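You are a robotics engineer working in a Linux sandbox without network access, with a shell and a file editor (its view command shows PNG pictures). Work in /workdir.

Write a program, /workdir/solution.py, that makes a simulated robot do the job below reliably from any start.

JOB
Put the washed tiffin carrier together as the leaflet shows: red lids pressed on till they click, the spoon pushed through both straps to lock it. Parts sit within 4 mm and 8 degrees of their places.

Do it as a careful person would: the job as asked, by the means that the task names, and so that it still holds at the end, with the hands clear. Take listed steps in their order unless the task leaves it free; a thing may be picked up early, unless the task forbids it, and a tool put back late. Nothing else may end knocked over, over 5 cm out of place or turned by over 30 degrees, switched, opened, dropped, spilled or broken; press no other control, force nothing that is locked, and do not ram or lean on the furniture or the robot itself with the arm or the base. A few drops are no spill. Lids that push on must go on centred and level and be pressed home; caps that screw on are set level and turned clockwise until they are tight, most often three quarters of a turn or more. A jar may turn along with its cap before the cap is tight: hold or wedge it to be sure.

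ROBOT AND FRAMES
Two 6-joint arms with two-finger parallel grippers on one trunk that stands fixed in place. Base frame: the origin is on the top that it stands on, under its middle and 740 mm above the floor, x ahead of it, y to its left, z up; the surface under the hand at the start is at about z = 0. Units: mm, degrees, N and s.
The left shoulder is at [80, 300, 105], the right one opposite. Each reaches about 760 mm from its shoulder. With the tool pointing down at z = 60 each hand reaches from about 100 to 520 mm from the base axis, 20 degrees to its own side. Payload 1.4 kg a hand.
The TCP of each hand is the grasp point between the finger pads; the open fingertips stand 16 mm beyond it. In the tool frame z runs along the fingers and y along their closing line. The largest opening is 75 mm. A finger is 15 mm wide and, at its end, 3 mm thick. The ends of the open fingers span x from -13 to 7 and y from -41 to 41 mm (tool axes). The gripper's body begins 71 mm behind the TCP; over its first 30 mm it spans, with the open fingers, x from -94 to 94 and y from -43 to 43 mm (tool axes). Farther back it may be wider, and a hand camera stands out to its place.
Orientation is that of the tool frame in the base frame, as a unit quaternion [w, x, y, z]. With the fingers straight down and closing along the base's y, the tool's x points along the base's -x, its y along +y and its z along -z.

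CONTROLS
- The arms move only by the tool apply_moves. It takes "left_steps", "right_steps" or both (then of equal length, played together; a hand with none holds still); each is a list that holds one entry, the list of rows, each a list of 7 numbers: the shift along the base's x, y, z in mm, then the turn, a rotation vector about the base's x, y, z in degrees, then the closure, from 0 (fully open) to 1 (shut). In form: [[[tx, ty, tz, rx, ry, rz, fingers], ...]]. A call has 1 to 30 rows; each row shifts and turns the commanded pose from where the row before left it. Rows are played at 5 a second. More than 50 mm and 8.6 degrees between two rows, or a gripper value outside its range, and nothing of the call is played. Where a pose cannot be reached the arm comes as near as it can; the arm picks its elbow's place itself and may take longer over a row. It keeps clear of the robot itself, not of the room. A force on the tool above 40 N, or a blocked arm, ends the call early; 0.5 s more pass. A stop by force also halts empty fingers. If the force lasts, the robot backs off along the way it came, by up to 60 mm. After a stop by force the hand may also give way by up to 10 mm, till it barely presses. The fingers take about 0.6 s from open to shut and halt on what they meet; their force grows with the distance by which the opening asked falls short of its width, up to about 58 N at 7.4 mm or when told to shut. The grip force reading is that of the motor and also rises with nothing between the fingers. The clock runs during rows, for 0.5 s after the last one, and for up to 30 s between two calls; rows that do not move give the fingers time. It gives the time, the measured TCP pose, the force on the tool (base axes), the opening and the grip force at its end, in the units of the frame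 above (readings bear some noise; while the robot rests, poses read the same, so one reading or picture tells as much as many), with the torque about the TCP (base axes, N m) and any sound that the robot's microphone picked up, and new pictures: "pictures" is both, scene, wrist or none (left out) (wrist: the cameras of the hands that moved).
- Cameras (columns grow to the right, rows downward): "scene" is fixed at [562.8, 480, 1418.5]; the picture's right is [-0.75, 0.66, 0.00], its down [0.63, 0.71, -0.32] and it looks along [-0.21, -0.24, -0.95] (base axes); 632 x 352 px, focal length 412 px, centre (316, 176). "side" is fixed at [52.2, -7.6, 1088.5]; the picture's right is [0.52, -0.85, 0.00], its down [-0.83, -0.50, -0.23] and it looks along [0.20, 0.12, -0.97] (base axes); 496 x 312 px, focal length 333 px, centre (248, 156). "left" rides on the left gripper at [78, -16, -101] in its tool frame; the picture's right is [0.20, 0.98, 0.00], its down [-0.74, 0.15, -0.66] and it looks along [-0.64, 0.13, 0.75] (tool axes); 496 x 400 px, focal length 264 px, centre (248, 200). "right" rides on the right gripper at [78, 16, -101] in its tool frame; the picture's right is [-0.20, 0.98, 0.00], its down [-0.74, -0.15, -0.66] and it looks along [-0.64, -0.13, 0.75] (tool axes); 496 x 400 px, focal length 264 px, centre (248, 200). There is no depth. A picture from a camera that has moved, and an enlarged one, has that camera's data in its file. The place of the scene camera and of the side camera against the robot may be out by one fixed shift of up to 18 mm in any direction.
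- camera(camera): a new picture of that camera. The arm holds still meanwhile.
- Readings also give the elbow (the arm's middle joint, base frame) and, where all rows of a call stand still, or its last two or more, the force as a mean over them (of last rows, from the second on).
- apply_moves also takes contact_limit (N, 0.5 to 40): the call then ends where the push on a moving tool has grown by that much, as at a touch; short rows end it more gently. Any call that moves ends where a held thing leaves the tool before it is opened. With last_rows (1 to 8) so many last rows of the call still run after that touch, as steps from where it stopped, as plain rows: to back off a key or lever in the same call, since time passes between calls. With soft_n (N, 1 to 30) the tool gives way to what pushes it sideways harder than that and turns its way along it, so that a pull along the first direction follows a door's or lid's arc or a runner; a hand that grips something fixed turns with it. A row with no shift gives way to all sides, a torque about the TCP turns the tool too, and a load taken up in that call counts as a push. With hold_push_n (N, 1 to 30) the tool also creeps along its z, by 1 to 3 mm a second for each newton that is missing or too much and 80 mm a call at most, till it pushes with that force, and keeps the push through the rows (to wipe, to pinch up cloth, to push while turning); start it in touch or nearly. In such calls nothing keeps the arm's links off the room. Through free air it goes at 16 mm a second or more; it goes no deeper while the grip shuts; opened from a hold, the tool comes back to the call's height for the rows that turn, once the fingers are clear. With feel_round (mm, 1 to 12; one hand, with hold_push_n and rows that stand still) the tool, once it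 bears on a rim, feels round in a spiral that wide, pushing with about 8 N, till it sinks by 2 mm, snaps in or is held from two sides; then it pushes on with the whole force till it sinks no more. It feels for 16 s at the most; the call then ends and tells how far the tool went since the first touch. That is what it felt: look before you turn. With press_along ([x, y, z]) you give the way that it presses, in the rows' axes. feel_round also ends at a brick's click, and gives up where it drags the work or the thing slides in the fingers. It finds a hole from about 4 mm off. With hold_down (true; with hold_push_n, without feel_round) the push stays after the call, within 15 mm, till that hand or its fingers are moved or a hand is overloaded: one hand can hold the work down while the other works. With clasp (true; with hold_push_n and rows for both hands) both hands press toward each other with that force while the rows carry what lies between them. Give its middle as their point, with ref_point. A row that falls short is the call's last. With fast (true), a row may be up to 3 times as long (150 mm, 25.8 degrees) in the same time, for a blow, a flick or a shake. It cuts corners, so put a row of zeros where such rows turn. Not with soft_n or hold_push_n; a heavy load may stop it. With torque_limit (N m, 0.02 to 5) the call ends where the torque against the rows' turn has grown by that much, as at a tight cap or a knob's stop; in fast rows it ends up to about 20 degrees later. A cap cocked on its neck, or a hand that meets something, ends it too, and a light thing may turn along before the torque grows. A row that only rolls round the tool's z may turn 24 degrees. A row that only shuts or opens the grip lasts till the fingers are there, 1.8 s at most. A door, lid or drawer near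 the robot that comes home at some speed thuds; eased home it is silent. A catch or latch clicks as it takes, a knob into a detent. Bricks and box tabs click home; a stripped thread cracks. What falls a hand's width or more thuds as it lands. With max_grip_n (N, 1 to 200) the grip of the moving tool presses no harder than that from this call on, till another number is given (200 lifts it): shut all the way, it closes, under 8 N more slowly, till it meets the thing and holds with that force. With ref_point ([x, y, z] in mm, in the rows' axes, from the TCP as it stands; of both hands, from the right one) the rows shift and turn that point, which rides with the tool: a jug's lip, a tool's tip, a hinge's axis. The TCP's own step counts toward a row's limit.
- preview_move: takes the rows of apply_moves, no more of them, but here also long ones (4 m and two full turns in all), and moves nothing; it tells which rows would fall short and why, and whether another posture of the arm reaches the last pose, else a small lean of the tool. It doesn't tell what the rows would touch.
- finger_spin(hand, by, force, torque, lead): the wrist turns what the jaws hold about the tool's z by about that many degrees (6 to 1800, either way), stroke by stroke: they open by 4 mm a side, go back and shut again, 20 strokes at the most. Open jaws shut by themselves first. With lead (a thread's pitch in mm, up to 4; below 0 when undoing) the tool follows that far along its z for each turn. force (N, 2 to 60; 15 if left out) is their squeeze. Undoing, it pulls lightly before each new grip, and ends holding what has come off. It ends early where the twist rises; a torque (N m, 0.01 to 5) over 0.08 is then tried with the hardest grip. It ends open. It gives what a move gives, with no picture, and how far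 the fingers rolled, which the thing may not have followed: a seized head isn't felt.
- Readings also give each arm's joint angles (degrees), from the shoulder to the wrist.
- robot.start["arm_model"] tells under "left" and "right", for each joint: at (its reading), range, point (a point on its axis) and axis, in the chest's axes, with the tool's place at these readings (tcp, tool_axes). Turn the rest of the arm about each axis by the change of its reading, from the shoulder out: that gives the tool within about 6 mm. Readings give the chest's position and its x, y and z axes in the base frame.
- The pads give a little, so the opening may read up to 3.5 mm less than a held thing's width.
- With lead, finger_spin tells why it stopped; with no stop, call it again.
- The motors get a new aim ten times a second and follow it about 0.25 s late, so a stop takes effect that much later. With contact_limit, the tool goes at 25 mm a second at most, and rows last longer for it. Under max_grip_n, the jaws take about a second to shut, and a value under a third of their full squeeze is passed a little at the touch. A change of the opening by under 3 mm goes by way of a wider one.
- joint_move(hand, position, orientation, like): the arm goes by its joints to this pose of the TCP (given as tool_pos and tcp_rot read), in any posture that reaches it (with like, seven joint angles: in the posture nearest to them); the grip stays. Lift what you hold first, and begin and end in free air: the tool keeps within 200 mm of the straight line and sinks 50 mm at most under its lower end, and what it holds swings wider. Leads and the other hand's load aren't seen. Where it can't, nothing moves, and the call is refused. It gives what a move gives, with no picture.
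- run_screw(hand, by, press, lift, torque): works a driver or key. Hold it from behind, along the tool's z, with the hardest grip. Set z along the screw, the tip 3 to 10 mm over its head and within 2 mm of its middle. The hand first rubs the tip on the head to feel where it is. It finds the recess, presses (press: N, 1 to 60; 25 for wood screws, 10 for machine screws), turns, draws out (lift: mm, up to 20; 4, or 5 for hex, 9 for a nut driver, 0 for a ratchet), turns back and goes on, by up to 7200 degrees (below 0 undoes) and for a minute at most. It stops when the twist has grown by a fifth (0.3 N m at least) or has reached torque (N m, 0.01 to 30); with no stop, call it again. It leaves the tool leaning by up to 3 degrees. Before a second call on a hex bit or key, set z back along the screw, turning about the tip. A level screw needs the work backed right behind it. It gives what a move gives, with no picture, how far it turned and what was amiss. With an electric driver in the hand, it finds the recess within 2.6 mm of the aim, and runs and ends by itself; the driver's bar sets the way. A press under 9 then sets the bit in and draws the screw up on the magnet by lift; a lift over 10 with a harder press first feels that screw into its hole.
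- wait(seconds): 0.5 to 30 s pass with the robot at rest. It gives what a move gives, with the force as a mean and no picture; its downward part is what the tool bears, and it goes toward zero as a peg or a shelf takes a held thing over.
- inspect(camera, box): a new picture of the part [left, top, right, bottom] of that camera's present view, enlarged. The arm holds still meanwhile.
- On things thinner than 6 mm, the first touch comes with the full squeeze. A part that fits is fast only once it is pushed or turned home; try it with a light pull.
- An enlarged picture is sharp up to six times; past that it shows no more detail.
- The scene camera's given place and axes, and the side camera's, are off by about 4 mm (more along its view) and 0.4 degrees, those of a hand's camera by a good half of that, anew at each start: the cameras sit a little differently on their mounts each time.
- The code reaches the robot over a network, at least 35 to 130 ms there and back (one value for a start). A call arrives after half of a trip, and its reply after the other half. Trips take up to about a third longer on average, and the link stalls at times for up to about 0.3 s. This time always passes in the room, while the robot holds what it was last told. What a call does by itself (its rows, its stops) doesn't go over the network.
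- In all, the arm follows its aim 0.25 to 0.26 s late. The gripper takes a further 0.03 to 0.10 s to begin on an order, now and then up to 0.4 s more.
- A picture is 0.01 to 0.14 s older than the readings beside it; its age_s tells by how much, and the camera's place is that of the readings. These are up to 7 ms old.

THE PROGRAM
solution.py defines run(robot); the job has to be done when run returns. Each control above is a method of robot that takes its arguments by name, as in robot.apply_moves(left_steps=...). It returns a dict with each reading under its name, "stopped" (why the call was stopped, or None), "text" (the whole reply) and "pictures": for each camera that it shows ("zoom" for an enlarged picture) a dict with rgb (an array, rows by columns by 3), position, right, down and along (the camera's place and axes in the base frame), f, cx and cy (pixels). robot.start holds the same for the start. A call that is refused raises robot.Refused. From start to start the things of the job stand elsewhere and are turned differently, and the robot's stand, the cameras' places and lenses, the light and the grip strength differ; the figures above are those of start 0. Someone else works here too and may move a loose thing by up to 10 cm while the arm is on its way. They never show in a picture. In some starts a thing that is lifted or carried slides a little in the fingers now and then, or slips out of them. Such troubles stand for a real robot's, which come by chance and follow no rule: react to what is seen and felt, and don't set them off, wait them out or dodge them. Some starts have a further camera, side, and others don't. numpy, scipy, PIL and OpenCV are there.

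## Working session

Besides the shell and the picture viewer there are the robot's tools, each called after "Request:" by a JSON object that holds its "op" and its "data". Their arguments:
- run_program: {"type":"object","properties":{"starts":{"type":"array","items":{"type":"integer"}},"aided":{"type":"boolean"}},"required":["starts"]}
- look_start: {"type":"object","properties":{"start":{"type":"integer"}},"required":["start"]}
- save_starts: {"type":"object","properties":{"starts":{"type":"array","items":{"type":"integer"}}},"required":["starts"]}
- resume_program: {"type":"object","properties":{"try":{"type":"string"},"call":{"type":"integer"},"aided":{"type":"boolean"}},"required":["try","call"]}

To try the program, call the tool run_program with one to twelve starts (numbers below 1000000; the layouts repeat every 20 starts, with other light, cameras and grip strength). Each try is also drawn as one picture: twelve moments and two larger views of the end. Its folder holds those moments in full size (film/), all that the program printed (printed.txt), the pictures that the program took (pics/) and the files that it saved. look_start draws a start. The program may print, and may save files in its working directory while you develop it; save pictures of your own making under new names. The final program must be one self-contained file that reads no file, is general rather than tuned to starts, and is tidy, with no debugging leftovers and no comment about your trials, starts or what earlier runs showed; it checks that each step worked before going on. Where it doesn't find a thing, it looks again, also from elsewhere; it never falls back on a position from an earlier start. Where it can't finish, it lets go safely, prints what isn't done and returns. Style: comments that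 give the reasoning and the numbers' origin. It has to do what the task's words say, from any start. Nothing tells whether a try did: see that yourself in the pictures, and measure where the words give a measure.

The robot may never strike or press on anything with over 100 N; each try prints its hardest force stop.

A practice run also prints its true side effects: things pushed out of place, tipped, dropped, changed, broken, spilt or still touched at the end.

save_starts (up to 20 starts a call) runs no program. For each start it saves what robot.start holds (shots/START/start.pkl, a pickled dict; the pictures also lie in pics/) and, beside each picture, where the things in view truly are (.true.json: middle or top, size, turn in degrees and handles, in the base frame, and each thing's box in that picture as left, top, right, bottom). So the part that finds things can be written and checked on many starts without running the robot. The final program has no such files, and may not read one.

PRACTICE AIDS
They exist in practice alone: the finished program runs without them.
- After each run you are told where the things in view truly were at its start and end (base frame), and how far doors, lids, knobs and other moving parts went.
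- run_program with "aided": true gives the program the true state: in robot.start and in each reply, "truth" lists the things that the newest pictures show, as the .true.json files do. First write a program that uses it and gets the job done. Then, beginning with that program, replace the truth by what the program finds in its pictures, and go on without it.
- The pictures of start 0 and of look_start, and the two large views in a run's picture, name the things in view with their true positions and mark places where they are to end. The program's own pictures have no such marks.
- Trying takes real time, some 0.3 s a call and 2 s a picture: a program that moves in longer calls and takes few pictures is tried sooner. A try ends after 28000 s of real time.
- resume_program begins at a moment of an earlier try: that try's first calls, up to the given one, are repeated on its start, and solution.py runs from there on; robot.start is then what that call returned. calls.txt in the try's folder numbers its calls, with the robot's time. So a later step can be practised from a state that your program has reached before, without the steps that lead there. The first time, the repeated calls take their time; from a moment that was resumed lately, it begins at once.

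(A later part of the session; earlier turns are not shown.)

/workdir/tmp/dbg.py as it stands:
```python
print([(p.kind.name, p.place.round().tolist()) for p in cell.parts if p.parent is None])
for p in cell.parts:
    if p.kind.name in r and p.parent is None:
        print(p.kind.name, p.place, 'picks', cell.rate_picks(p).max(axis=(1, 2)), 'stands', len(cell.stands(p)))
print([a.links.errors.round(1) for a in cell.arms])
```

```bash
cd /workdir && ls && wc -l src/*.py && cat build.sh && cat src/d_planning0.py
```

```text
__pycache__
an.py
batch.py
batch2.py
build.sh
cal1.py
cal2.py
cal3.py
crop.py
e1.py
e10.py
e11.py
e12.py
e13.py
e2.py
e3.py
e4.py
e5.py
e6.py
e7.py
e8.py
e9.py
ed.py
er.py
explib.py
feas.py
fuzz.py
gl.py
hz.py
k0.py
kin.py
lg.sh
log.txt
meas.py
mkres.sh
mock.py
mont.py
pics
runs
sees.pkl
shots
solution.py
src
start0
sv.py
t1.py
tmp
vs.py
vt.py
wide.py
   161 src/a_geometry.py
   217 src/b_shapes0.py
   220 src/b_shapes1.py
   231 src/c_vision.py
   114 src/d_kinds.py
    72 src/d_overview.py
   199 src/d_planning0.py
   171 src/d_tracking.py
    87 src/e_arm.py
   304 src/f_cell.py
   220 src/g_finding.py
   668 src/h_handling.py
   160 src/i_job.py
    10 src/j_run.py
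    93 src/z_debug.py
  2927 total
#!/bin/bash
# build.sh [experiment.py] : development build; build.sh final : the final program
cd /workdir
if [ "$1" = final ]; then cat src/[a-y]_*.py > solution.py; else cat src/[a-z]_*.py $1 > solution.py; fi
python3 -m py_compile solution.py && wc -l solution.py

# ======================================================================================
# Keeping clear: the arm as balls, the room as solids, and ways between them
# ======================================================================================

FINGERS = {side: finger_shape(side) for side in BOTH}
PALMS = {side: palm_shape(side) for side in BOTH}
# The fingertips go into tight places and are covered finely, the rest more loosely.
FINGER_BALLS = np.vstack([balls_round(solid, slack) for solid, slack in zip(FINGERS[1].solids, (1.6, 3.5, 7.0))])
PALM_BALLS = {side: np.vstack([balls_round(solid, 7.0) for solid in PALMS[side].solids]) for side in BOTH}
MM_PER_DEGREE = np.array([8.0, 8.0, 7.0, 4.5, 3.2, 2.5])  # how far each joint swings the far end of the hand
CLEAR = 30.0  # clearances are worked out up to this
ROOMY = 24.0  # with this much the arm may go at full pace
AMPLE = 8.0  # close to the parts, more clearance than this is no better
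HOPELESS = -3.0  # the balls stand out of the hand by 2 to 7 mm, so a slight overlap need not be a touch


def link_rods(side, joints):
    """End points and radii of upper arm, elbow, forearm, wrist link and the motor of joint 5.

    The forearm is set off by 60 mm, and that motor stands out by 100 mm along its axis.
    """
    shoulder, elbow, knuckle, wrist, _ = arm_points(side, joints)
    axis = unit(np.cross(UP, (wrist - arm_foot(side)) * [1, 1, 0]))
    along, bend = unit(knuckle - elbow), np.radians(ELBOW_STRAIGHT)
    bump = elbow + 60 * (np.sin(bend) * along + np.cos(bend) * np.cross(along, axis))
    motor = wrist + 72 * np.cross(unit(wrist - knuckle), axis)
    return [(shoulder, elbow, 46.0), (elbow, bump, 55.0), (bump, knuckle, 40.0), (knuckle, wrist, 42.0), (wrist, motor, 43.0)]


class Obstacles:
    """Solids in the base frame, sorted out by their bounds before any exact distance is taken."""

    def __init__(self, solids):
        self.solids = list(solids)
        self.low, self.high = np.array([solid.bounds for solid in self.solids]).transpose(1, 0, 2)

    def clearance(self, middles, radii):
        """For each of several sets of balls, the least gap to anything."""
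        gaps = np.full(middles.shape[:2], CLEAR)
        reach = radii + CLEAR
        low, high = (middles - reach[:, None]).transpose(2, 0, 1), (middles + reach[:, None]).transpose(2, 0, 1)
        near = ((low.min(axis=2).T[:, None] < self.high) & (high.max(axis=2).T[:, None] > self.low)).all(axis=2)
        for index in np.flatnonzero(near.any(axis=0)):
            sets = np.flatnonzero(near[:, index])
            close = np.ones((len(sets), len(radii)), bool)
            for axis in range(3):
                close &= (low[axis, sets] < self.high[index, axis]) & (high[axis, sets] > self.low[index, axis])
            which, ball = np.nonzero(close)
            if len(ball):
                gap = self.solids[index].distance(middles[sets[which], ball]) - radii[ball]
                gaps[sets[which], ball] = np.minimum(gaps[sets[which], ball], gap)
        return gaps.min(axis=1)


class Reach:
    """What one arm can do among obstacles, with a given opening and load (balls in the tool's axes).

    Joint angles are meant as the arm reads them; `offsets` and `mount` turn them into the true pose.
    `shunned` are postures in which the arm has met something that the solids don't show.
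    """

    def __init__(self, side, offsets, mount, solids, opening, load=None, shunned=()):
        self.side, self.offsets, self.mount, self.shunned = side, offsets, mount, shunned
        self.obstacles, self.keep_out = Obstacles(solids), Obstacles(KEEP_OUT)
        fingers = [FINGER_BALLS * (1, s, 1, 1) + (0, s * opening / 2, 0, 0) for s in BOTH]
        self.balls = np.vstack(fingers + [PALM_BALLS[side]] + ([] if load is None else [load]))
        # The wrist motor is always close to the forearm; what sticks out may swing into the own arm.
        self.outer = norm(self.balls[:, :3] - (-44, 0, -166)) > 110

    def joints(self, tools):
        return joints_for(self.side, inverse(self.mount) @ tools) - self.offsets

    def tools(self, joints):
        return self.mount @ tool_pose(self.side, joints + self.offsets)

    def room(self, joints):
        return np.minimum(joint_room(joints), joint_room(joints + self.offsets))

    def clearance(self, joints):
        """The least gap (mm) between arm, hand or load and anything else, for a stack of postures."""
        return np.concatenate([self._clearance(joints[k:k + 100]) for k in range(0, len(joints), 100)] + [[]])

    def _clearance(self, joints):
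        hand = carry(self.tools(joints), self.balls[:, :3])
        gap = self.obstacles.clearance(hand, self.balls[:, 3])
        rods = link_rods(self.side, joints + self.offsets)
        shares = [np.linspace(0.45, 1, 5), np.array([1.0]), np.linspace(0.15, 1, 7), np.array([1.0]), np.array([0.5, 1.0])]
        links = np.concatenate([a[:, None] + share[:, None] * (b - a)[:, None]
                                for (a, b, _), share in zip(rods, shares)], axis=1)
        radii = np.concatenate([[rod[2]] * len(share) for rod, share in zip(rods, shares)])
        gap = np.minimum(gap, self.obstacles.clearance(carry(self.mount, links), radii))
        as_read = np.concatenate([carry(tool_pose(self.side, joints), self.balls[::2, :3]), links], axis=1)
        spare = self.keep_out.clearance(as_read, np.append(self.balls[::2, 3], radii) + KEEP_OUT_MARGIN)
        gap = np.minimum(gap, np.maximum(spare, spare / 3))  # a refusal does no harm, so a doubtful posture is worth a try
        outer, sizes = hand[:, self.outer][:, ::3], self.balls[self.outer, 3][::3]
        for (a, b, radius), spare in ((rods[0], 15), (rods[2], -10)):
            own = segment_gap(outer, a[:, None], b[:, None]) - sizes - radius - spare
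            gap = np.minimum(gap, own.min(axis=1))
        for posture in self.shunned:
            gap = np.minimum(gap, norm((joints - posture) * MM_PER_DEGREE) / 2.5 - 2)
        # Near joint 1's axis a small step of the wrist would swing the whole arm round.
        return np.minimum(gap, norm((rods[3][1] - arm_foot(self.side))[:, :2]) - 70)

    def ease(self, tools):
        """For rows of tool poses: the least clearance along each row, less a toll near the joints' limits.

        An elbow that is nearly straight has to swing far for a small step, which makes the hand unsteady.
        Where the hand has met something before, it had better come from quite another side.
        """
        joints = self.joints(tools)
        room, bend = self.room(joints).min(axis=1), joints[..., 2].min(axis=1) - JOINT_LOW[2]
        gaps = np.where(room > 1, 1.5 * AMPLE, -np.inf)
        for k in range(tools.shape[1]):
            alive = gaps > HOPELESS
            gaps[alive] = np.minimum(gaps[alive], self.clearance(joints[alive, k]))
        tolls = np.maximum(3.5 * (4.5 - room), (22 - bend) / 3).clip(0)
        for posture in self.shunned:
            steps = inverse(self.tools(posture)) @ tools[:, 0]
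            tolls += AMPLE * (norm(steps[:, :3, 3]) < 70) * np.exp(-(norm(rotation_vector(steps)) / 35) ** 2)
        return np.where(gaps > HOPELESS, gaps - tolls, -np.inf)

    def lead(self, start):
        """Postures that lead out of a tight place, along the straight line of the tool with most room."""
        if self.clearance(start[None])[0] >= ROOMY:
            return [start]
        ways = unit([way for way in itertools.product((-1, 0, 1), (-1, 0, 1), (0, 1)) if any(way)])
        tool = self.tools(start)
        flat = upright(0, 0, 0, yaw_of(tool))[:3, :3]
        joints = self.joints(np.array([[shifted(tool, flat @ way * far) for far in range(10, 170, 10)] for way in ways]))
        gaps = np.full(joints.shape[:2], -np.inf)
        within = self.room(joints) > 1
        gaps[within] = self.clearance(joints[within])
        least = np.minimum.accumulate(gaps, axis=1)
        worths = np.minimum(least, 12) + np.minimum(gaps, ROOMY + 2) / 2 - np.arange(gaps.shape[1]) / 20
        way, far = np.unravel_index(np.argmax(worths), worths.shape)
        if not np.isfinite(worths[way, far]):
            return [start]
        return [start, *joints[way, far % 7:far + 1:7]]

    def route(self, start, goal):
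        """Postures that lead from start to goal in straight joint moves, or None."""
        ends = self.clearance(np.array([start, goal]))
        if self.clearance(np.linspace(start, goal, int(norm((goal - start) * MM_PER_DEGREE) / 10) + 3)).min() >= min(ends.min(), ROOMY) - 1 > 8:
            return [start, goal]
        first, last = self.lead(start), self.lead(goal)
        middle = self.way(first[-1], last[-1], ROOMY) or self.way(first[-1], last[-1], 10.0)
        return middle and first[:-1] + middle + last[-2::-1]

    def way(self, start, goal, margin):
        """Postures that lead from start to goal with a margin, or None.

        Two trees of free moves grow toward each other. Next to its ends, which may lie in tight
        places, the way needs only as much room as these have.
        """
        ends = np.array([start, goal])
        tight = self.clearance(ends)
        tight = np.minimum(0.8 * tight, tight - 1)

        def free_part(a, b):
            """How much of the move from a to b is free (0 to 1)."""
            shares = np.linspace(0, 1, int(norm((b - a) * MM_PER_DEGREE) / 14) + 2)[1:]
            for first in range(0, len(shares), 24):
                joints = a + shares[first:first + 24, None] * (b - a)
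                needed = (tight + 0.1 * norm((joints[:, None] - ends) * MM_PER_DEGREE)).min(axis=1)
                blocked = np.flatnonzero(self.clearance(joints) < np.minimum(needed, margin))
                if len(blocked):
                    return shares[first + blocked[0] - 1] if first + blocked[0] else 0.0
            return 1.0

        def grow(tree, aim):
            branch = min(tree, key=lambda chain: norm((chain[-1] - aim) * MM_PER_DEGREE))
            share = free_part(branch[-1], aim)
            if share > 0:
                tree.append(branch + [branch[-1] + (share if share == 1 else 0.8 * share) * (aim - branch[-1])])
            return share

        rng = np.random.default_rng(0)
        trees, aim = ([[start]], [[goal]]), goal
        for attempt in range(600):
            first, second = trees[attempt % 2], trees[1 - attempt % 2]
            if grow(first, aim) > 0 and grow(second, first[-1][-1]) == 1:
                chain = trees[0][-1] + trees[1][-1][-2::-1]
                break
            spread = rng.choice([60, 150, 300]) / MM_PER_DEGREE
            aim = second[rng.integers(len(second))][-1] + rng.normal(size=6) * spread
            aim = np.clip(aim, JOINT_LOW + 2 + np.abs(self.offsets), JOINT_HIGH - 2 - np.abs(self.offsets))
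        else:
            return None
        for _ in range(12 if len(chain) > 2 else 0):  # cut corners
            (i, j), (u, v) = np.sort(rng.choice(len(chain) - 1, 2, replace=False)), rng.random(2)
            a, b = chain[i] + u * (chain[i + 1] - chain[i]), chain[j] + v * (chain[j + 1] - chain[j])
            if free_part(a, b) == 1:
                chain = chain[:i + 1] + [a, b] + chain[j + 1:]
        short, at = [chain[0]], 0
        while at < len(chain) - 1:
            at = next(k for k in range(len(chain) - 1, at, -1) if k == at + 1 or free_part(chain[at], chain[k]) == 1)
            short.append(chain[at])
        return short
```

```bash
cd /workdir && cat src/d_kinds.py && cat fuzz.py && cat dbg.py
```

```text
# ======================================================================================
# The kinds of parts, and the ways to take hold of them
# ======================================================================================

FINGER_END = np.array([(7, 0, 16), (-5, 0, 16)], float)  # the two corners of a fingertip


def pinch(x, y, low, heading, tilt):
    """The tool's pose that has the pads at x, y and the fingers' lowest corner at the level `low`."""
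    turn = hand_turn(heading, tilt)
    pad = carry(turn, (0, 0, 9))
    return shifted(turn, (x - pad[0], y - pad[1], low - carry(turn, FINGER_END)[:, 2].min()))


class Kind:
    """A kind of thing.

    It looks the same after a turn by `period` (0 if it is round), and its edges at the height
    `level` make up its outline from above. `grips` are tool poses in its axes, each with a cost
    (mm of clearance worth giving for it); between the pads it is `width` wide, or `thinnest`.
    """

    def __init__(self, name, shape, period, level=0.0, width=0.0, grips=(), colour=None, thinnest=None):
        self.name, self.shape, self.period, self.level = name, shape, period, level
        self.width, self.thinnest, self.colour = width, thinnest or width, colour
        self.flat = np.ptp(shape.bounds[:, 1]) < 4
        self.turns = np.array([upright(0, 0, 0, yaw) for yaw in range(0, 360, period or 12)])
        self.grips = np.array([grip for grip, _ in grips])
        self.costs = np.array([cost for _, cost in grips])
        self.balls = balls_round(shape, 5.0) if grips else None
        self.height = shape.bounds[1, 2]
        self.radius = norm(shape.points[:, :2]).max(initial=0)
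        points, tangents, labels = shape.edges_seen_from(np.array([1.0, 1.0, 1e5]))
        top, radii = (np.abs(points[:, 2] - level) < 1.3) & (np.abs(tangents[:, 2]) < 0.1), norm(points[:, :2])
        self.circle = top.any() and np.ptp(radii[top]) < 3.5
        if self.circle:
            top &= radii > radii[top].max() - 0.5  # an inner edge may be lost in glare
        self.plan, self.plan_tangents, self.plan_labels = points[top] * (1, 1, 0), tangents[top], labels[top]

    def fills(self, opening):
        """Whether shut fingers that stop at this opening hold the thing; the pads give by up to 3.5 mm."""
        return max(self.thinnest - 4.5, 0.8) < opening < self.width + 4

    def covers(self, points):
        """Which of these points lie above or below the thing."""
        low, high = self.shape.bounds[:, :2]
        return norm(points[:, :2]) < high[1] if self.circle else ((points[:, :2] > low) & (points[:, :2] < high)).all(axis=1)


def round_grips(*lows):
    return [(pinch(0, 0, low, 0, tilt), abs(tilt - 15) / 25 + extra)
            for low, extra in lows for tilt in (-20, -10, 0, 10, 20, 30, 38, 46)]


def lid_grips():
    """In a tray's corner there is room for the fingers only above its rim, which leaves them the lid's top edge."""
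    return round_grips((2.5, 0)) + [(pinch(0, 0, TRAY_RIM - TRAY_FLOOR + 1, 0, tilt), 5) for tilt in (-8, 0, 8)]


def rim_grips(height):
    """Across the wall. A tilted fin lies less far along the curved wall than an upright one."""
    middle = (TIN_RADIUS + TIN_INSIDE) / 2
    return [(pinch(middle * np.cos(np.radians(angle)), middle * np.sin(np.radians(angle)), height - 17, angle + way, tilt),
             abs(tilt - 28) / 10)
            for angle in range(30, 151, 12) for way in (-90, 90) for tilt in (10, 20, 28, 36, 44)]


def strap_grips():
    return [(pinch((STRAP_IN + STRAP_OUT) / 2, 0, 150, heading, tilt), abs(tilt - 30) / 20)
            for heading in (-90, 90) for tilt in (0, 10, 20, 30, 40, 50)]


def divider_grips():
    return [(pinch(x, 0, DIVIDER_HEIGHT - 10, 0, tilt), abs(x) / 20 + abs(tilt - 15) / 25)
            for x in (-30, -26, -22, -18, -10, 0, 12) for tilt in (0, 7, 10, 13, 16, 20, 26, 34, 42)]


def bar_grips():
    """The bar is round, so the hand may also lean round it, which takes the wrist away from a wall."""
    bar = pose((0, 0, 48))
    return [(bar @ pose(turn=(roll, 0, 0)) @ inverse(bar) @ pinch(x, 0, 37, 0, tilt), abs(x) / 10 + abs(tilt - 25) / 25 + abs(roll) / 7)
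            for x, roll in ((-24, 0), (-12, 0), (0, 0), (12, 0), (0, -14), (0, 14)) for tilt in (0, 10, 20, 28, 36, 44, 52)]


def spoon_grips():
    """Across the bowl, which stays outside the straps; from behind it, the camera looks along the shaft.

    Grips across the shaft serve to move it, the shallow ones where it lies flat on the table.
    """
    bowl = [(pinch(SPOON_BOWL + 2, 0, low, heading, tilt), abs(tilt - 25) / 25 + extra)
            for heading, low, extra in ((180, -8, 0), (180, -5.8, 1.5), (0, -5.8, 4)) for tilt in (-10, 0, 10, 18, 26, 34, 42)]
    return bowl + [(pinch(x, 0, low, heading, tilt), abs(x - 5) / 60 + abs(tilt) / 40 + extra) for x in (-45, -20, 5)
                   for heading in (0, 180) for low, tilt, extra in ((-5.5, 0, 0), (-5.5, 15, 0), (-6.5, 30, 0), (-2, 0, 1.5))]


# Hue, its spread (degrees) and least saturation.
RED, ORANGE, YELLOW, GREEN = (358, 14, 0.35), (23, 12, 0.35), (45, 12, 0.45), (125, 35, 0.25)

FRAME = Kind("frame", frame_shape(), 180, 7.7, STRAP_OUT - STRAP_IN, strap_grips())
TWO_WELL_TIN = Kind("two-well tin", well_tin_shape(), 180, WELL_TIN, 2.6, rim_grips(WELL_TIN))
GROOVED_TIN = Kind("deep tin", deep_tin_shape(), 180, DEEP_TIN, 2.6, rim_grips(DEEP_TIN))
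POT = Kind("pot", pot_shape(), 0, POT_HEIGHT, 45, round_grips((POT_HEIGHT - 14, 0), (POT_HEIGHT - 9, 1.5)))
POT_LID = Kind("red lid", pot_lid_shape(), 0, POT_LID_HEIGHT, 52, lid_grips(), RED)
LONG_DIVIDER = Kind("long divider", divider_shape(104, True), 180, DIVIDER_HEIGHT, 3, divider_grips(), GREEN)
SHORT_DIVIDER = Kind("short divider", divider_shape(92, False), 180, DIVIDER_HEIGHT, 3, divider_grips(), ORANGE)
FLAT_LID = Kind("flat lid", lid_shape(55.5, 0, 2, 7.8, 4.5, 12.8, 14), 0, 2, 15.6, round_grips((4.5, 0)))
KNOB_LID = Kind("knobbed lid", lid_shape(60.5, TIN_FOOT, 8, 15.6, 9.4, 19.6, 21), 0, 8, 31.2, round_grips((10.5, 0)))
HANDLE = Kind("handle", handle_shape(), 180, 4, 16, bar_grips())
SPOON = Kind("spoon", spoon_shape(), 360, 1, 27, spoon_grips(), thinnest=9)
HOLDER, RESTS = Kind("holder", holder_shape(), 180), Kind("spoon rests", rests_shape(), 360)
CREAM_TRAY = Kind("cream tray", tray_shape(165, 190), 180, TRAY_RIM)
YELLOW_TRAY = Kind("yellow tray", tray_shape(165, 170), 180, TRAY_RIM, colour=YELLOW)
ROOM = Kind("room", room_shape(), 360)
# python3 fuzz.py seeds... : mock with arm errors and parts moved by up to 10 cm
from mock import *
import traceback
def free(cell, part, T):
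    others = Shape(*cell.stand, cell.room.solid if False else Placed(cell.room.shape.solids[0], cell.room.pose), *[o.solid for o in cell.parts if not o.rides_on(part)])
    pts = carry(T, part.shape.points[::4]); pts[:, 2] = np.maximum(pts[:, 2], 8)
    if others.distance(pts).min() < 8 or cell.room.solid.distance(pts + 20 * UP).min() < 12: return False
    lv, rim = cell.floor_at(pts)
    return np.ptp(lv) == 0 and rim.min() > 3 and (inverse(cell.room.pose) @ T)[0, 3] > TABLE_EDGE + 60
def shove(cell, part, rng):
    for _ in range(40):
        d, a = rng.uniform(35, 100), rng.uniform(0, 6.283)
        xy = part.place[:2] + d * np.array([np.cos(a), np.sin(a)])
        T = upright(*xy, cell.floor_at(np.array((*xy, 0.)))[0], yaw_of(part.pose) + rng.normal() * 10)
        if free(cell, part, T): print('   shove', part.kind.name, part.place.round(), '->', T[:3, 3].round()); part.local = T; return True
V = int(os.environ.get('V', 0)); hz.save_state = lambda c: None
def quiet(*a):
    t = ' '.join(str(round(x, 1) if isinstance(x, float) else x) for x in a)
    if t.startswith(('TROUBLE', 'move frame')) or V and (V > 1 or not t.startswith(('    glide', '   truth', '   width'))): print('  ', t[:170])
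hz.say = quiet; hz.print = lambda *a: None
for seed in map(int, sys.argv[1:]):
    rng = np.random.default_rng(seed); t = time.process_time(); STATE['n'] = 0; cell, m = build(seed % 20)
    for a in cell.arms: a.links.correct(rng.normal(size=11) * np.array([0.5, 0.5, 0.5, 3, 1.4, 2.2, 3, 3, 3, 0.5, 0.5]))
    movable = [p for p in cell.parts if p.kind not in (HOLDER, RESTS, LONG_DIVIDER, SHORT_DIVIDER, SPOON)]
    victims = [movable[k] for k in rng.choice(len(movable), int(os.environ.get('N', 3)), replace=False)]
    plain = cell.pick
    for p in [p for p in victims if p.kind is FRAME]: shove(cell, p, rng); victims.remove(p)
    def pick(arm, part, grip):
        if part in victims:
            victims.remove(part)
            if shove(cell, part, rng): raise Lost(part)
        return plain(arm, part, grip)
    cell.pick = pick
    for p in cell.parts: p.confirmed = True
    try: cell.assemble(cell.prepare()); r = 'DONE'
    except (Trouble, Missing) as e: r = f'FAILED {e}'
    except Exception: r = 'CRASH ' + traceback.format_exc()[-600:]
    print('SEED', seed, r, 'calls', STATE['n'], 'cpu', round(time.process_time() - t), flush=True)
    if r != 'DONE' and os.environ.get('DBG'): exec(open(os.environ['DBG']).read())cat: dbg.py: No such file or directory
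```

```bash
cd /workdir && cat src/h_handling.py | sed -n 1,340p
```

```text
# ======================================================================================
# Picking parts up and setting them down
# ======================================================================================

HOVER = 60.0  # from this far above a part, the hand's camera sees all of it
SPARE, LET_GO = 14.0, 6.0  # the opening beyond a part's width, to take it and to leave it
GUARD = 25.0  # N; ends a move at a touch, and is more than the joints' friction shows
BORNE = 6.0  # N; with this much more force a part is known to rest on something
# How far a part may have shifted unseen: in its own axes, in the stack or as it was let go ...
JOSTLED, BRUSHED = variances(0.4, 0.4, 0, 0, 0, 0.4), variances(4, 4, 0, 0, 0, 4)
ASKEW = variances(4, 4, 4, 7, 7, 7)
# ... and in the tool's axes, as the pads closed on it or as it slid between them.
PINCHED, SLID = variances(1.5, 1.5, 0.5, 1, 1.5, 3), variances(4, 0.5, 4, 1.5, 7, 3)
CREPT = variances(0.1, 0, 0.1, 0, 0.2, 0)


def levelled(frame):
    return upright(*frame[:3, 3], yaw_of(frame))


def in_hand(play, part):
    """A play that is given in the tool's axes, in those of the held part."""
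    return passed_down(part.local) @ play @ passed_down(part.local).T


def shortfall(eases, enough):
    """By how much each ease is less than enough, or than the best one where none is enough."""
    return np.maximum(np.clip(eases.max(), -20, enough) - eases, 0)


def spaced(start, end, stride):
    """From start to end in equal steps no longer than the stride, without the start."""
    return np.linspace(start, end, int(np.ceil(abs(end - start) / stride)) + 1)[1:]


class Seat:
    """The place of a part: at `offset` in the axes of `base`, and turned by `yaw` against `guide`.

    The part comes in from `rise` away. At the distances in `gates` it enters something tight,
    with `room` to either side; up to the first of them it keeps `swerve` aside. It is let go
    `early` before its place, or pressed till it clicks. A way in is a turn of the part and a
    lean that it may start with, where the arm's reach ends.
    """

    axis = UP  # against the way in, in the part's axes
    leans = (0,)
    tips = np.zeros((1, 3))  # the points of the part that have to pass a gate
    focus = None  # the spot that the free hand's camera has to watch, if any
    attempts, depth = 10, 4.5  # how often it is tried at each gate, and how far beyond that
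    play = ASKEW  # how far off its place the part is looked for, once it is let go

    def __init__(self, kind, base, offset, gates, room, rise=HOVER, guide=None, yaw=0.0, early=0.0, swerve=0.0):
        self.kind, self.base, self.offset, self.guide, self.yaw = kind, base, offset, guide or base, yaw
        self.gates, self.room, self.rise, self.early, self.swerve = gates, room, rise, early, swerve
        self.clicks = kind is POT_LID
        self.ways = list(itertools.product(self.turns(), self.leans))
        self.choice, self.ease = 0, 0.0  # the chosen way
        self.part, self.hold, self.rated_hold = None, None, None  # the part, and its pose in the tool's axes
        self.drag = 2.0  # N; what the joints' friction shows as while the part goes in freely
        self.slack = 0.5 if room > 1.5 or self.clicks else 0.3  # degrees by which the wrist may be off

    def turns(self):
        return self.kind.turns

    @property
    def way(self):
        return self.ways[self.choice]

    @property
    def pose(self):
        return upright(*carry(levelled(self.base.pose), self.offset), yaw_of(self.guide.pose) + self.yaw)

    @property
    def back(self):
        return (self.pose @ self.way[0])[:3, :3] @ self.axis

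    def on_way(self, way, distance):
        """The part's pose at a distance along a way, in the seat's axes."""
        turn, lean = way
        before = distance - self.gates[0]
        lean *= np.interp(before, (6, self.rise - self.gates[0]), (0, 1))
        return shifted(turn @ pose(turn=(0, lean, 0)), (0, self.swerve * (before > 4), distance))

    def all_ways(self):
        """The part's poses along each way, and what each way costs."""
        distances = np.linspace(self.early, self.rise, max(3, int(self.rise / 20) + 1))
        poses = self.pose @ np.array([[self.on_way(way, distance) for distance in distances] for way in self.ways])
        return poses, np.array([abs(lean) / 5 for _, lean in self.ways])

    def tool(self, distance, aside=np.eye(4)):
        """The tool's pose that has the held part this far from its place."""
        return self.pose @ self.on_way(self.way, distance) @ aside @ inverse(self.hold)

    def point(self, distance):
        """The point of the held part that matters most there, in the tool's axes."""
        return self.hold[:3, 3]

    def next_trial(self, failures):
        """If a part catches again and again, the pictures are a little off: it feels round in a spiral.

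        The arm's own scatter of 0.6 mm does most of that where there is little room.
        """
        angle, radius = np.radians(137.5 * failures), 0.8 * (self.room - 0.35) * np.sqrt(failures - 1)
        return pose(radius * np.array([np.cos(angle), np.sin(angle)]) @ np.linalg.svd([self.axis])[2][1:])

    def shows_slips(self, own_camera):
        """Whether a picture can be trusted if it has the part elsewhere in the hand than believed.

        Down in its tin, a pot's rim is easily taken for the tin's.
        """
        return self.kind is not POT or self.misfit()[0] > 30

    def left_to_watcher(self):
        """The doubt about the holding hand's pose that only the free hand's camera can remove."""
        return np.zeros((6, 6))

    def is_snagged(self):
        return False

    def stays_at(self):
        """How far from its place a part stays that has just slipped out of the fingers."""
        return 0.0

    def play_after_slip(self):
        return self.play

    def off(self):
        """The part's pose in the axes that it has in its place."""
        home = inverse(levelled(self.base.pose)) @ self.pose @ self.on_way(self.way, 0)
        return inverse(self.base.pose @ home) @ self.part.pose

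    def misfit(self):
        """How far the part is from its place: along the way in, aside of it, in lean and in turn."""
        off = self.off()
        turn = abs(wrapped(yaw_of(off), self.kind.period)) if self.kind.period else 0.0
        return (carry(off, self.tips) @ self.axis).max(), norm(np.cross(off[:3, 3], self.axis)), lean_of(off), turn

    def is_filled(self):
        """Within the job's 4 mm and 8 degrees, less what the pictures may be off by."""
        along, aside, lean, turn = self.misfit()
        return abs(along) < 2.5 and aside < max(3.3, self.room) and lean < 4 and turn < 6


class Tier(Seat):
    """The place of a tin or of the top lid, which comes down between the straps with 5 mm to either side."""

    def tool(self, distance, aside=np.eye(4)):
        """It keeps to their middle at first, since the tier below may sit 3 mm off that."""
        middle = (self.guide.place - self.pose[:3, 3]) * (1, 1, 0)
        return shifted(super().tool(distance, aside), middle * np.interp(distance, (10, 25), (0, 1)))

    def is_snagged(self):
        """On a strap's top it tips in the fingers, and a prong on the wrong side of a strap holds it aside."""
        along, aside, lean, turn = self.misfit()
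        return along < self.rise - 6 and max(lean, turn, aside * (along < 10)) > 5


class Grooves(Seat):
    """A divider's place. Once it is well into its grooves it is let go, and slides home by itself."""

    # An end that stays on top is hardly felt, as the divider turns in the fingers; only a deep try shows it.
    leans, attempts, depth = (0, -10, 10), 16, 6.0
    play = variances(2, 1, 5, 1, 6, 1)  # the grooves keep it upright, but an end may have stayed up

    @property
    def tips(self):
        return self.kind.shape.bounds * (1, 0, 0)

    @property
    def focus(self):
        return self.pose[:3, 3] + DIVIDER_HEIGHT * UP


class Windows(Seat):
    """The spoon's place. It comes in level from either side, and may start a little rolled."""

    axis, leans, play = np.array([1.0, 0, 0]), (0, -7, 7), None
    depth = 8.0  # where its tip catches, the wrist gives by 3 mm; and its length is seen only to 2 mm
    HOME = 12.3  # as in the leaflet: the tip stands out by 20 mm, and the bowl stops just short of the strap

    @property
    def focus(self):
        return carry(self.pose @ self.way[0], (35, 0, 0))

    def turns(self):
        return FRAME.turns

    def on_way(self, way, distance):
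        """It goes through the middle of the windows, and in the end lies on their sills."""
        turn, roll = way
        lift = (WINDOW_HIGH - WINDOW_LOW - SHAFT) / 2 * (distance > 0)
        return turn @ pose((self.HOME + distance, 0, lift), (roll * distance / self.rise, 0, 0))

    def point(self, distance):
        """The tip; once that is through the first window, midway between the two."""
        return carry(self.hold, (SPOON_TIP + max(self.gates[0] - distance, 0) / 2, 0, 0))

    def shows_slips(self, own_camera):
        """Too little of the shiny shaft shows from the side, or between the straps; and there they guide it."""
        return own_camera and self.misfit()[0] > self.gates[0] - 10

    def left_to_watcher(self):
        """The holding hand's camera looks along the spoon. How far in it is shows once the watcher sees the bowl."""
        along = np.append(self.hold[:3, 0], np.zeros(3)) * 0.8 * (self.misfit()[0] < 90)
        return np.outer(along, along)

    def stays_at(self):
        return self.misfit()[0]

    def play_after_slip(self):
        """It swings about the window that it is in."""
        from_window = passed_down(pose((self.HOME + self.stays_at() - STRAP_OUT, 0, 0)))
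        return from_window @ variances(4, 1, 1, 6, 3, 10) @ from_window.T

    def next_trial(self, failures):
        """The tip feels round, while the shaft stays put where it will pass the first window."""
        tip, span = super().next_trial(failures)[:3, 3], STRAP_IN + STRAP_OUT
        pivot = pose((SPOON_TIP + span, 0, 0))
        return pivot @ pose(turn=np.degrees(np.cross(tip, self.axis) / span)) @ inverse(pivot)


class Handling(Finding):
    """The cell with its ways to take and leave parts."""

    watcher = None  # the free arm, while its camera looks on

    # ---- rating grips

    def rate(self, arm, ways, grips, opening, without=()):
        """For each way of a part and each grip, the ease with which an arm follows."""
        tools = ways[:, None] @ grips[:, None]
        return self.reach(arm, opening, without, alone=True).ease(tools.reshape(-1, *tools.shape[2:])).reshape(tools.shape[:2])

    def rate_pick(self, arm, part, at=None):
        """Ease for each turn and grip.

        The fingertips may come close to the floor, so they are rated a little higher. But as they
        shut they mustn't catch anything else, such as a tray's rim or a tin's wall.
        """
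        kind = part.kind
        turned = levelled(part.pose if at is None else at) @ kind.turns
        ways = np.stack([shifted(turned, height * UP) for height in np.linspace(5, HOVER, 3)], axis=1)
        swept = [corner + (0, side * y, 0) for corner in FINGER_END for side in BOTH
                 for y in np.arange(kind.thinnest / 2, (kind.width + SPARE) / 2 + 4, 2)]
        swept = carry((turned[:, None] @ kind.grips).reshape(-1, 4, 4), swept)
        caught = Obstacles(self.solids([part])).clearance(swept, np.zeros(swept.shape[1])) < 0.8
        return self.rate(arm, ways, kind.grips, kind.width + SPARE, [part]) - 10 * caught.reshape(len(turned), -1)

    def rate_seat(self, arm, seat, grips, without=()):
        """Ease for each way and grip."""
        ways, costs = seat.all_ways()
        return self.rate(arm, ways, grips, seat.kind.width + LET_GO, without) - costs[:, None]

    # ---- checking

    def shows(self, arm, part):
        return self.in_view(self.lenses[arm.name], arm.camera, part) > IN_VIEW

    def look(self, arm, part, play, loose=None):
        return self.see(self.photograph(arm, part), arm.camera, part, play, loose)

    def look_at_stack(self, arm, picture, base, play, but=None):
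        """Update what a picture shows of a stack's top, and of a part in it. Tells if any of that was seen.

        What shows most is asked first whether the stack has shifted. The frame is asked last, since
        any upright lines pass for its straps.
        """
        footing, seen = base.footing, False
        tops = sorted((part for part in self.parts if part.kind.radius and part.rides_on(footing) and part is not but),
                      key=lambda part: -part.place[2])[:3]
        shares = {part: self.in_view(picture, arm.camera, part) for part in (*tops, *base.lineage[:2], footing)}
        for part in sorted(shares, key=lambda part: (part is footing, -shares[part] * len(part.shape.points))):
            play = None if seen and part is footing else play
            if shares[part] > IN_VIEW / 2 and self.see(picture, arm.camera, part, play, footing, SEEN - 0.1 * seen):
                seen, play = True, None if part.kind.period else play
        return seen

    def look_over(self, arm, top, near):
        """Make sure where a part or a stack stands. A tilted hand's camera doesn't see what is right below it."""
        looked = False
        for looker, posture in ((arm, near), (self.other(arm), REST)):
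            self.rest(self.other(looker))
            for view in self.views_of(looker, top, posture)[:9:4]:
                self.travel(looker, view)
                if self.look_at_stack(looker, self.photograph(looker, *top.lineage), top, PUSHED):
                    return self.rest(self.other(arm))
                looked = True
        if looked:
            raise Lost(top.footing)

    def look_at_held(self, picture, looker, part, slips=True):
        """The grip's width tells that the part is there, so a poorer fit will do."""
        return self.see(picture, looker.camera, part, in_hand(SLID, part) if slips else None, enough=SEEN - 0.1)

    def look_at_seat(self, arm, seat):
        """Update the part and what it goes onto. Seen in one picture, the two share that camera's errors."""
        part, stack = seat.part, [] if seat.base is self.room else [seat.base]
        seen = expected = False
        self.belief.loosen(part, in_hand(CREPT, part))
        for looker in filter(None, (arm, self.watcher)):
            picture = self.photograph(looker, part, *stack, settled=looker is not arm, focus=seat.focus)
            if stack and looker is self.watcher:
                self.look_at_stack(looker, picture, seat.base, BRUSHED)
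                self.belief.loosen(arm.tool, seat.left_to_watcher())
            if self.in_view(picture, looker.camera, part) > IN_VIEW / 2:
                seen |= bool(self.look_at_held(picture, looker, part, seat.shows_slips(looker is arm)))
                expected |= self.shows(looker, part)
            if stack and looker is arm:
                self.look_at_stack(looker, picture, seat.base, BRUSHED)
        if stack and expected and not seen:  # onto the table it can also be set by feel
            raise Trouble(f"the {part.kind.name} isn't seen in the hand")
        if seat.is_snagged():
            raise Trouble(f"the {part.kind.name} has caught on a strap")
        self.follow_hold(arm, seat)

    def watch_post(self, arm, seat):
        """The posture from which the free hand's camera best sees the held part's side as it goes in, if there is one."""
        watcher, present = self.other(arm), arm.joints
        views = self.viewpoints(watcher, seat.focus, (200, 250, 320, 400), (10, 25, 40, 50, 60), askance=True)
        for distance in (seat.rise, *seat.gates, seat.early):
            arm.links.set_joints(arm.joints_to(seat.tool(distance)))
            views = views[self.reach_on_the_way(watcher).clearance(views) > ROOMY]
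        worths = np.zeros(len(views))
        for distance in (seat.gates[0], seat.early):
            arm.links.set_joints(arm.joints_to(seat.tool(distance)))
            shares, eyes = self.sights(watcher, seat.part, views)
            worths += shares * np.abs(unit(eyes)[:, 1]) - norm(eyes) / 2000
        arm.links.set_joints(present)
        say("watch", len(views), worths.max(initial=-9))
        return views[np.argmax(worths)] if worths.max(initial=0) > 0.12 else None

    # ---- taking

    def withdraw(self, arm, height):
        """Rise straight up, as far toward this height above the present place as the arm reaches."""
        here = arm.tool.pose
        heights = np.arange(0, height + 5, 5.0)
        within = joint_room(arm.joints_to(np.array([shifted(here, h * UP) for h in heights]))) > 1
        for step in spaced(0, heights[max(np.argmin(np.append(within, False)) - 1, 0)], 35):
```

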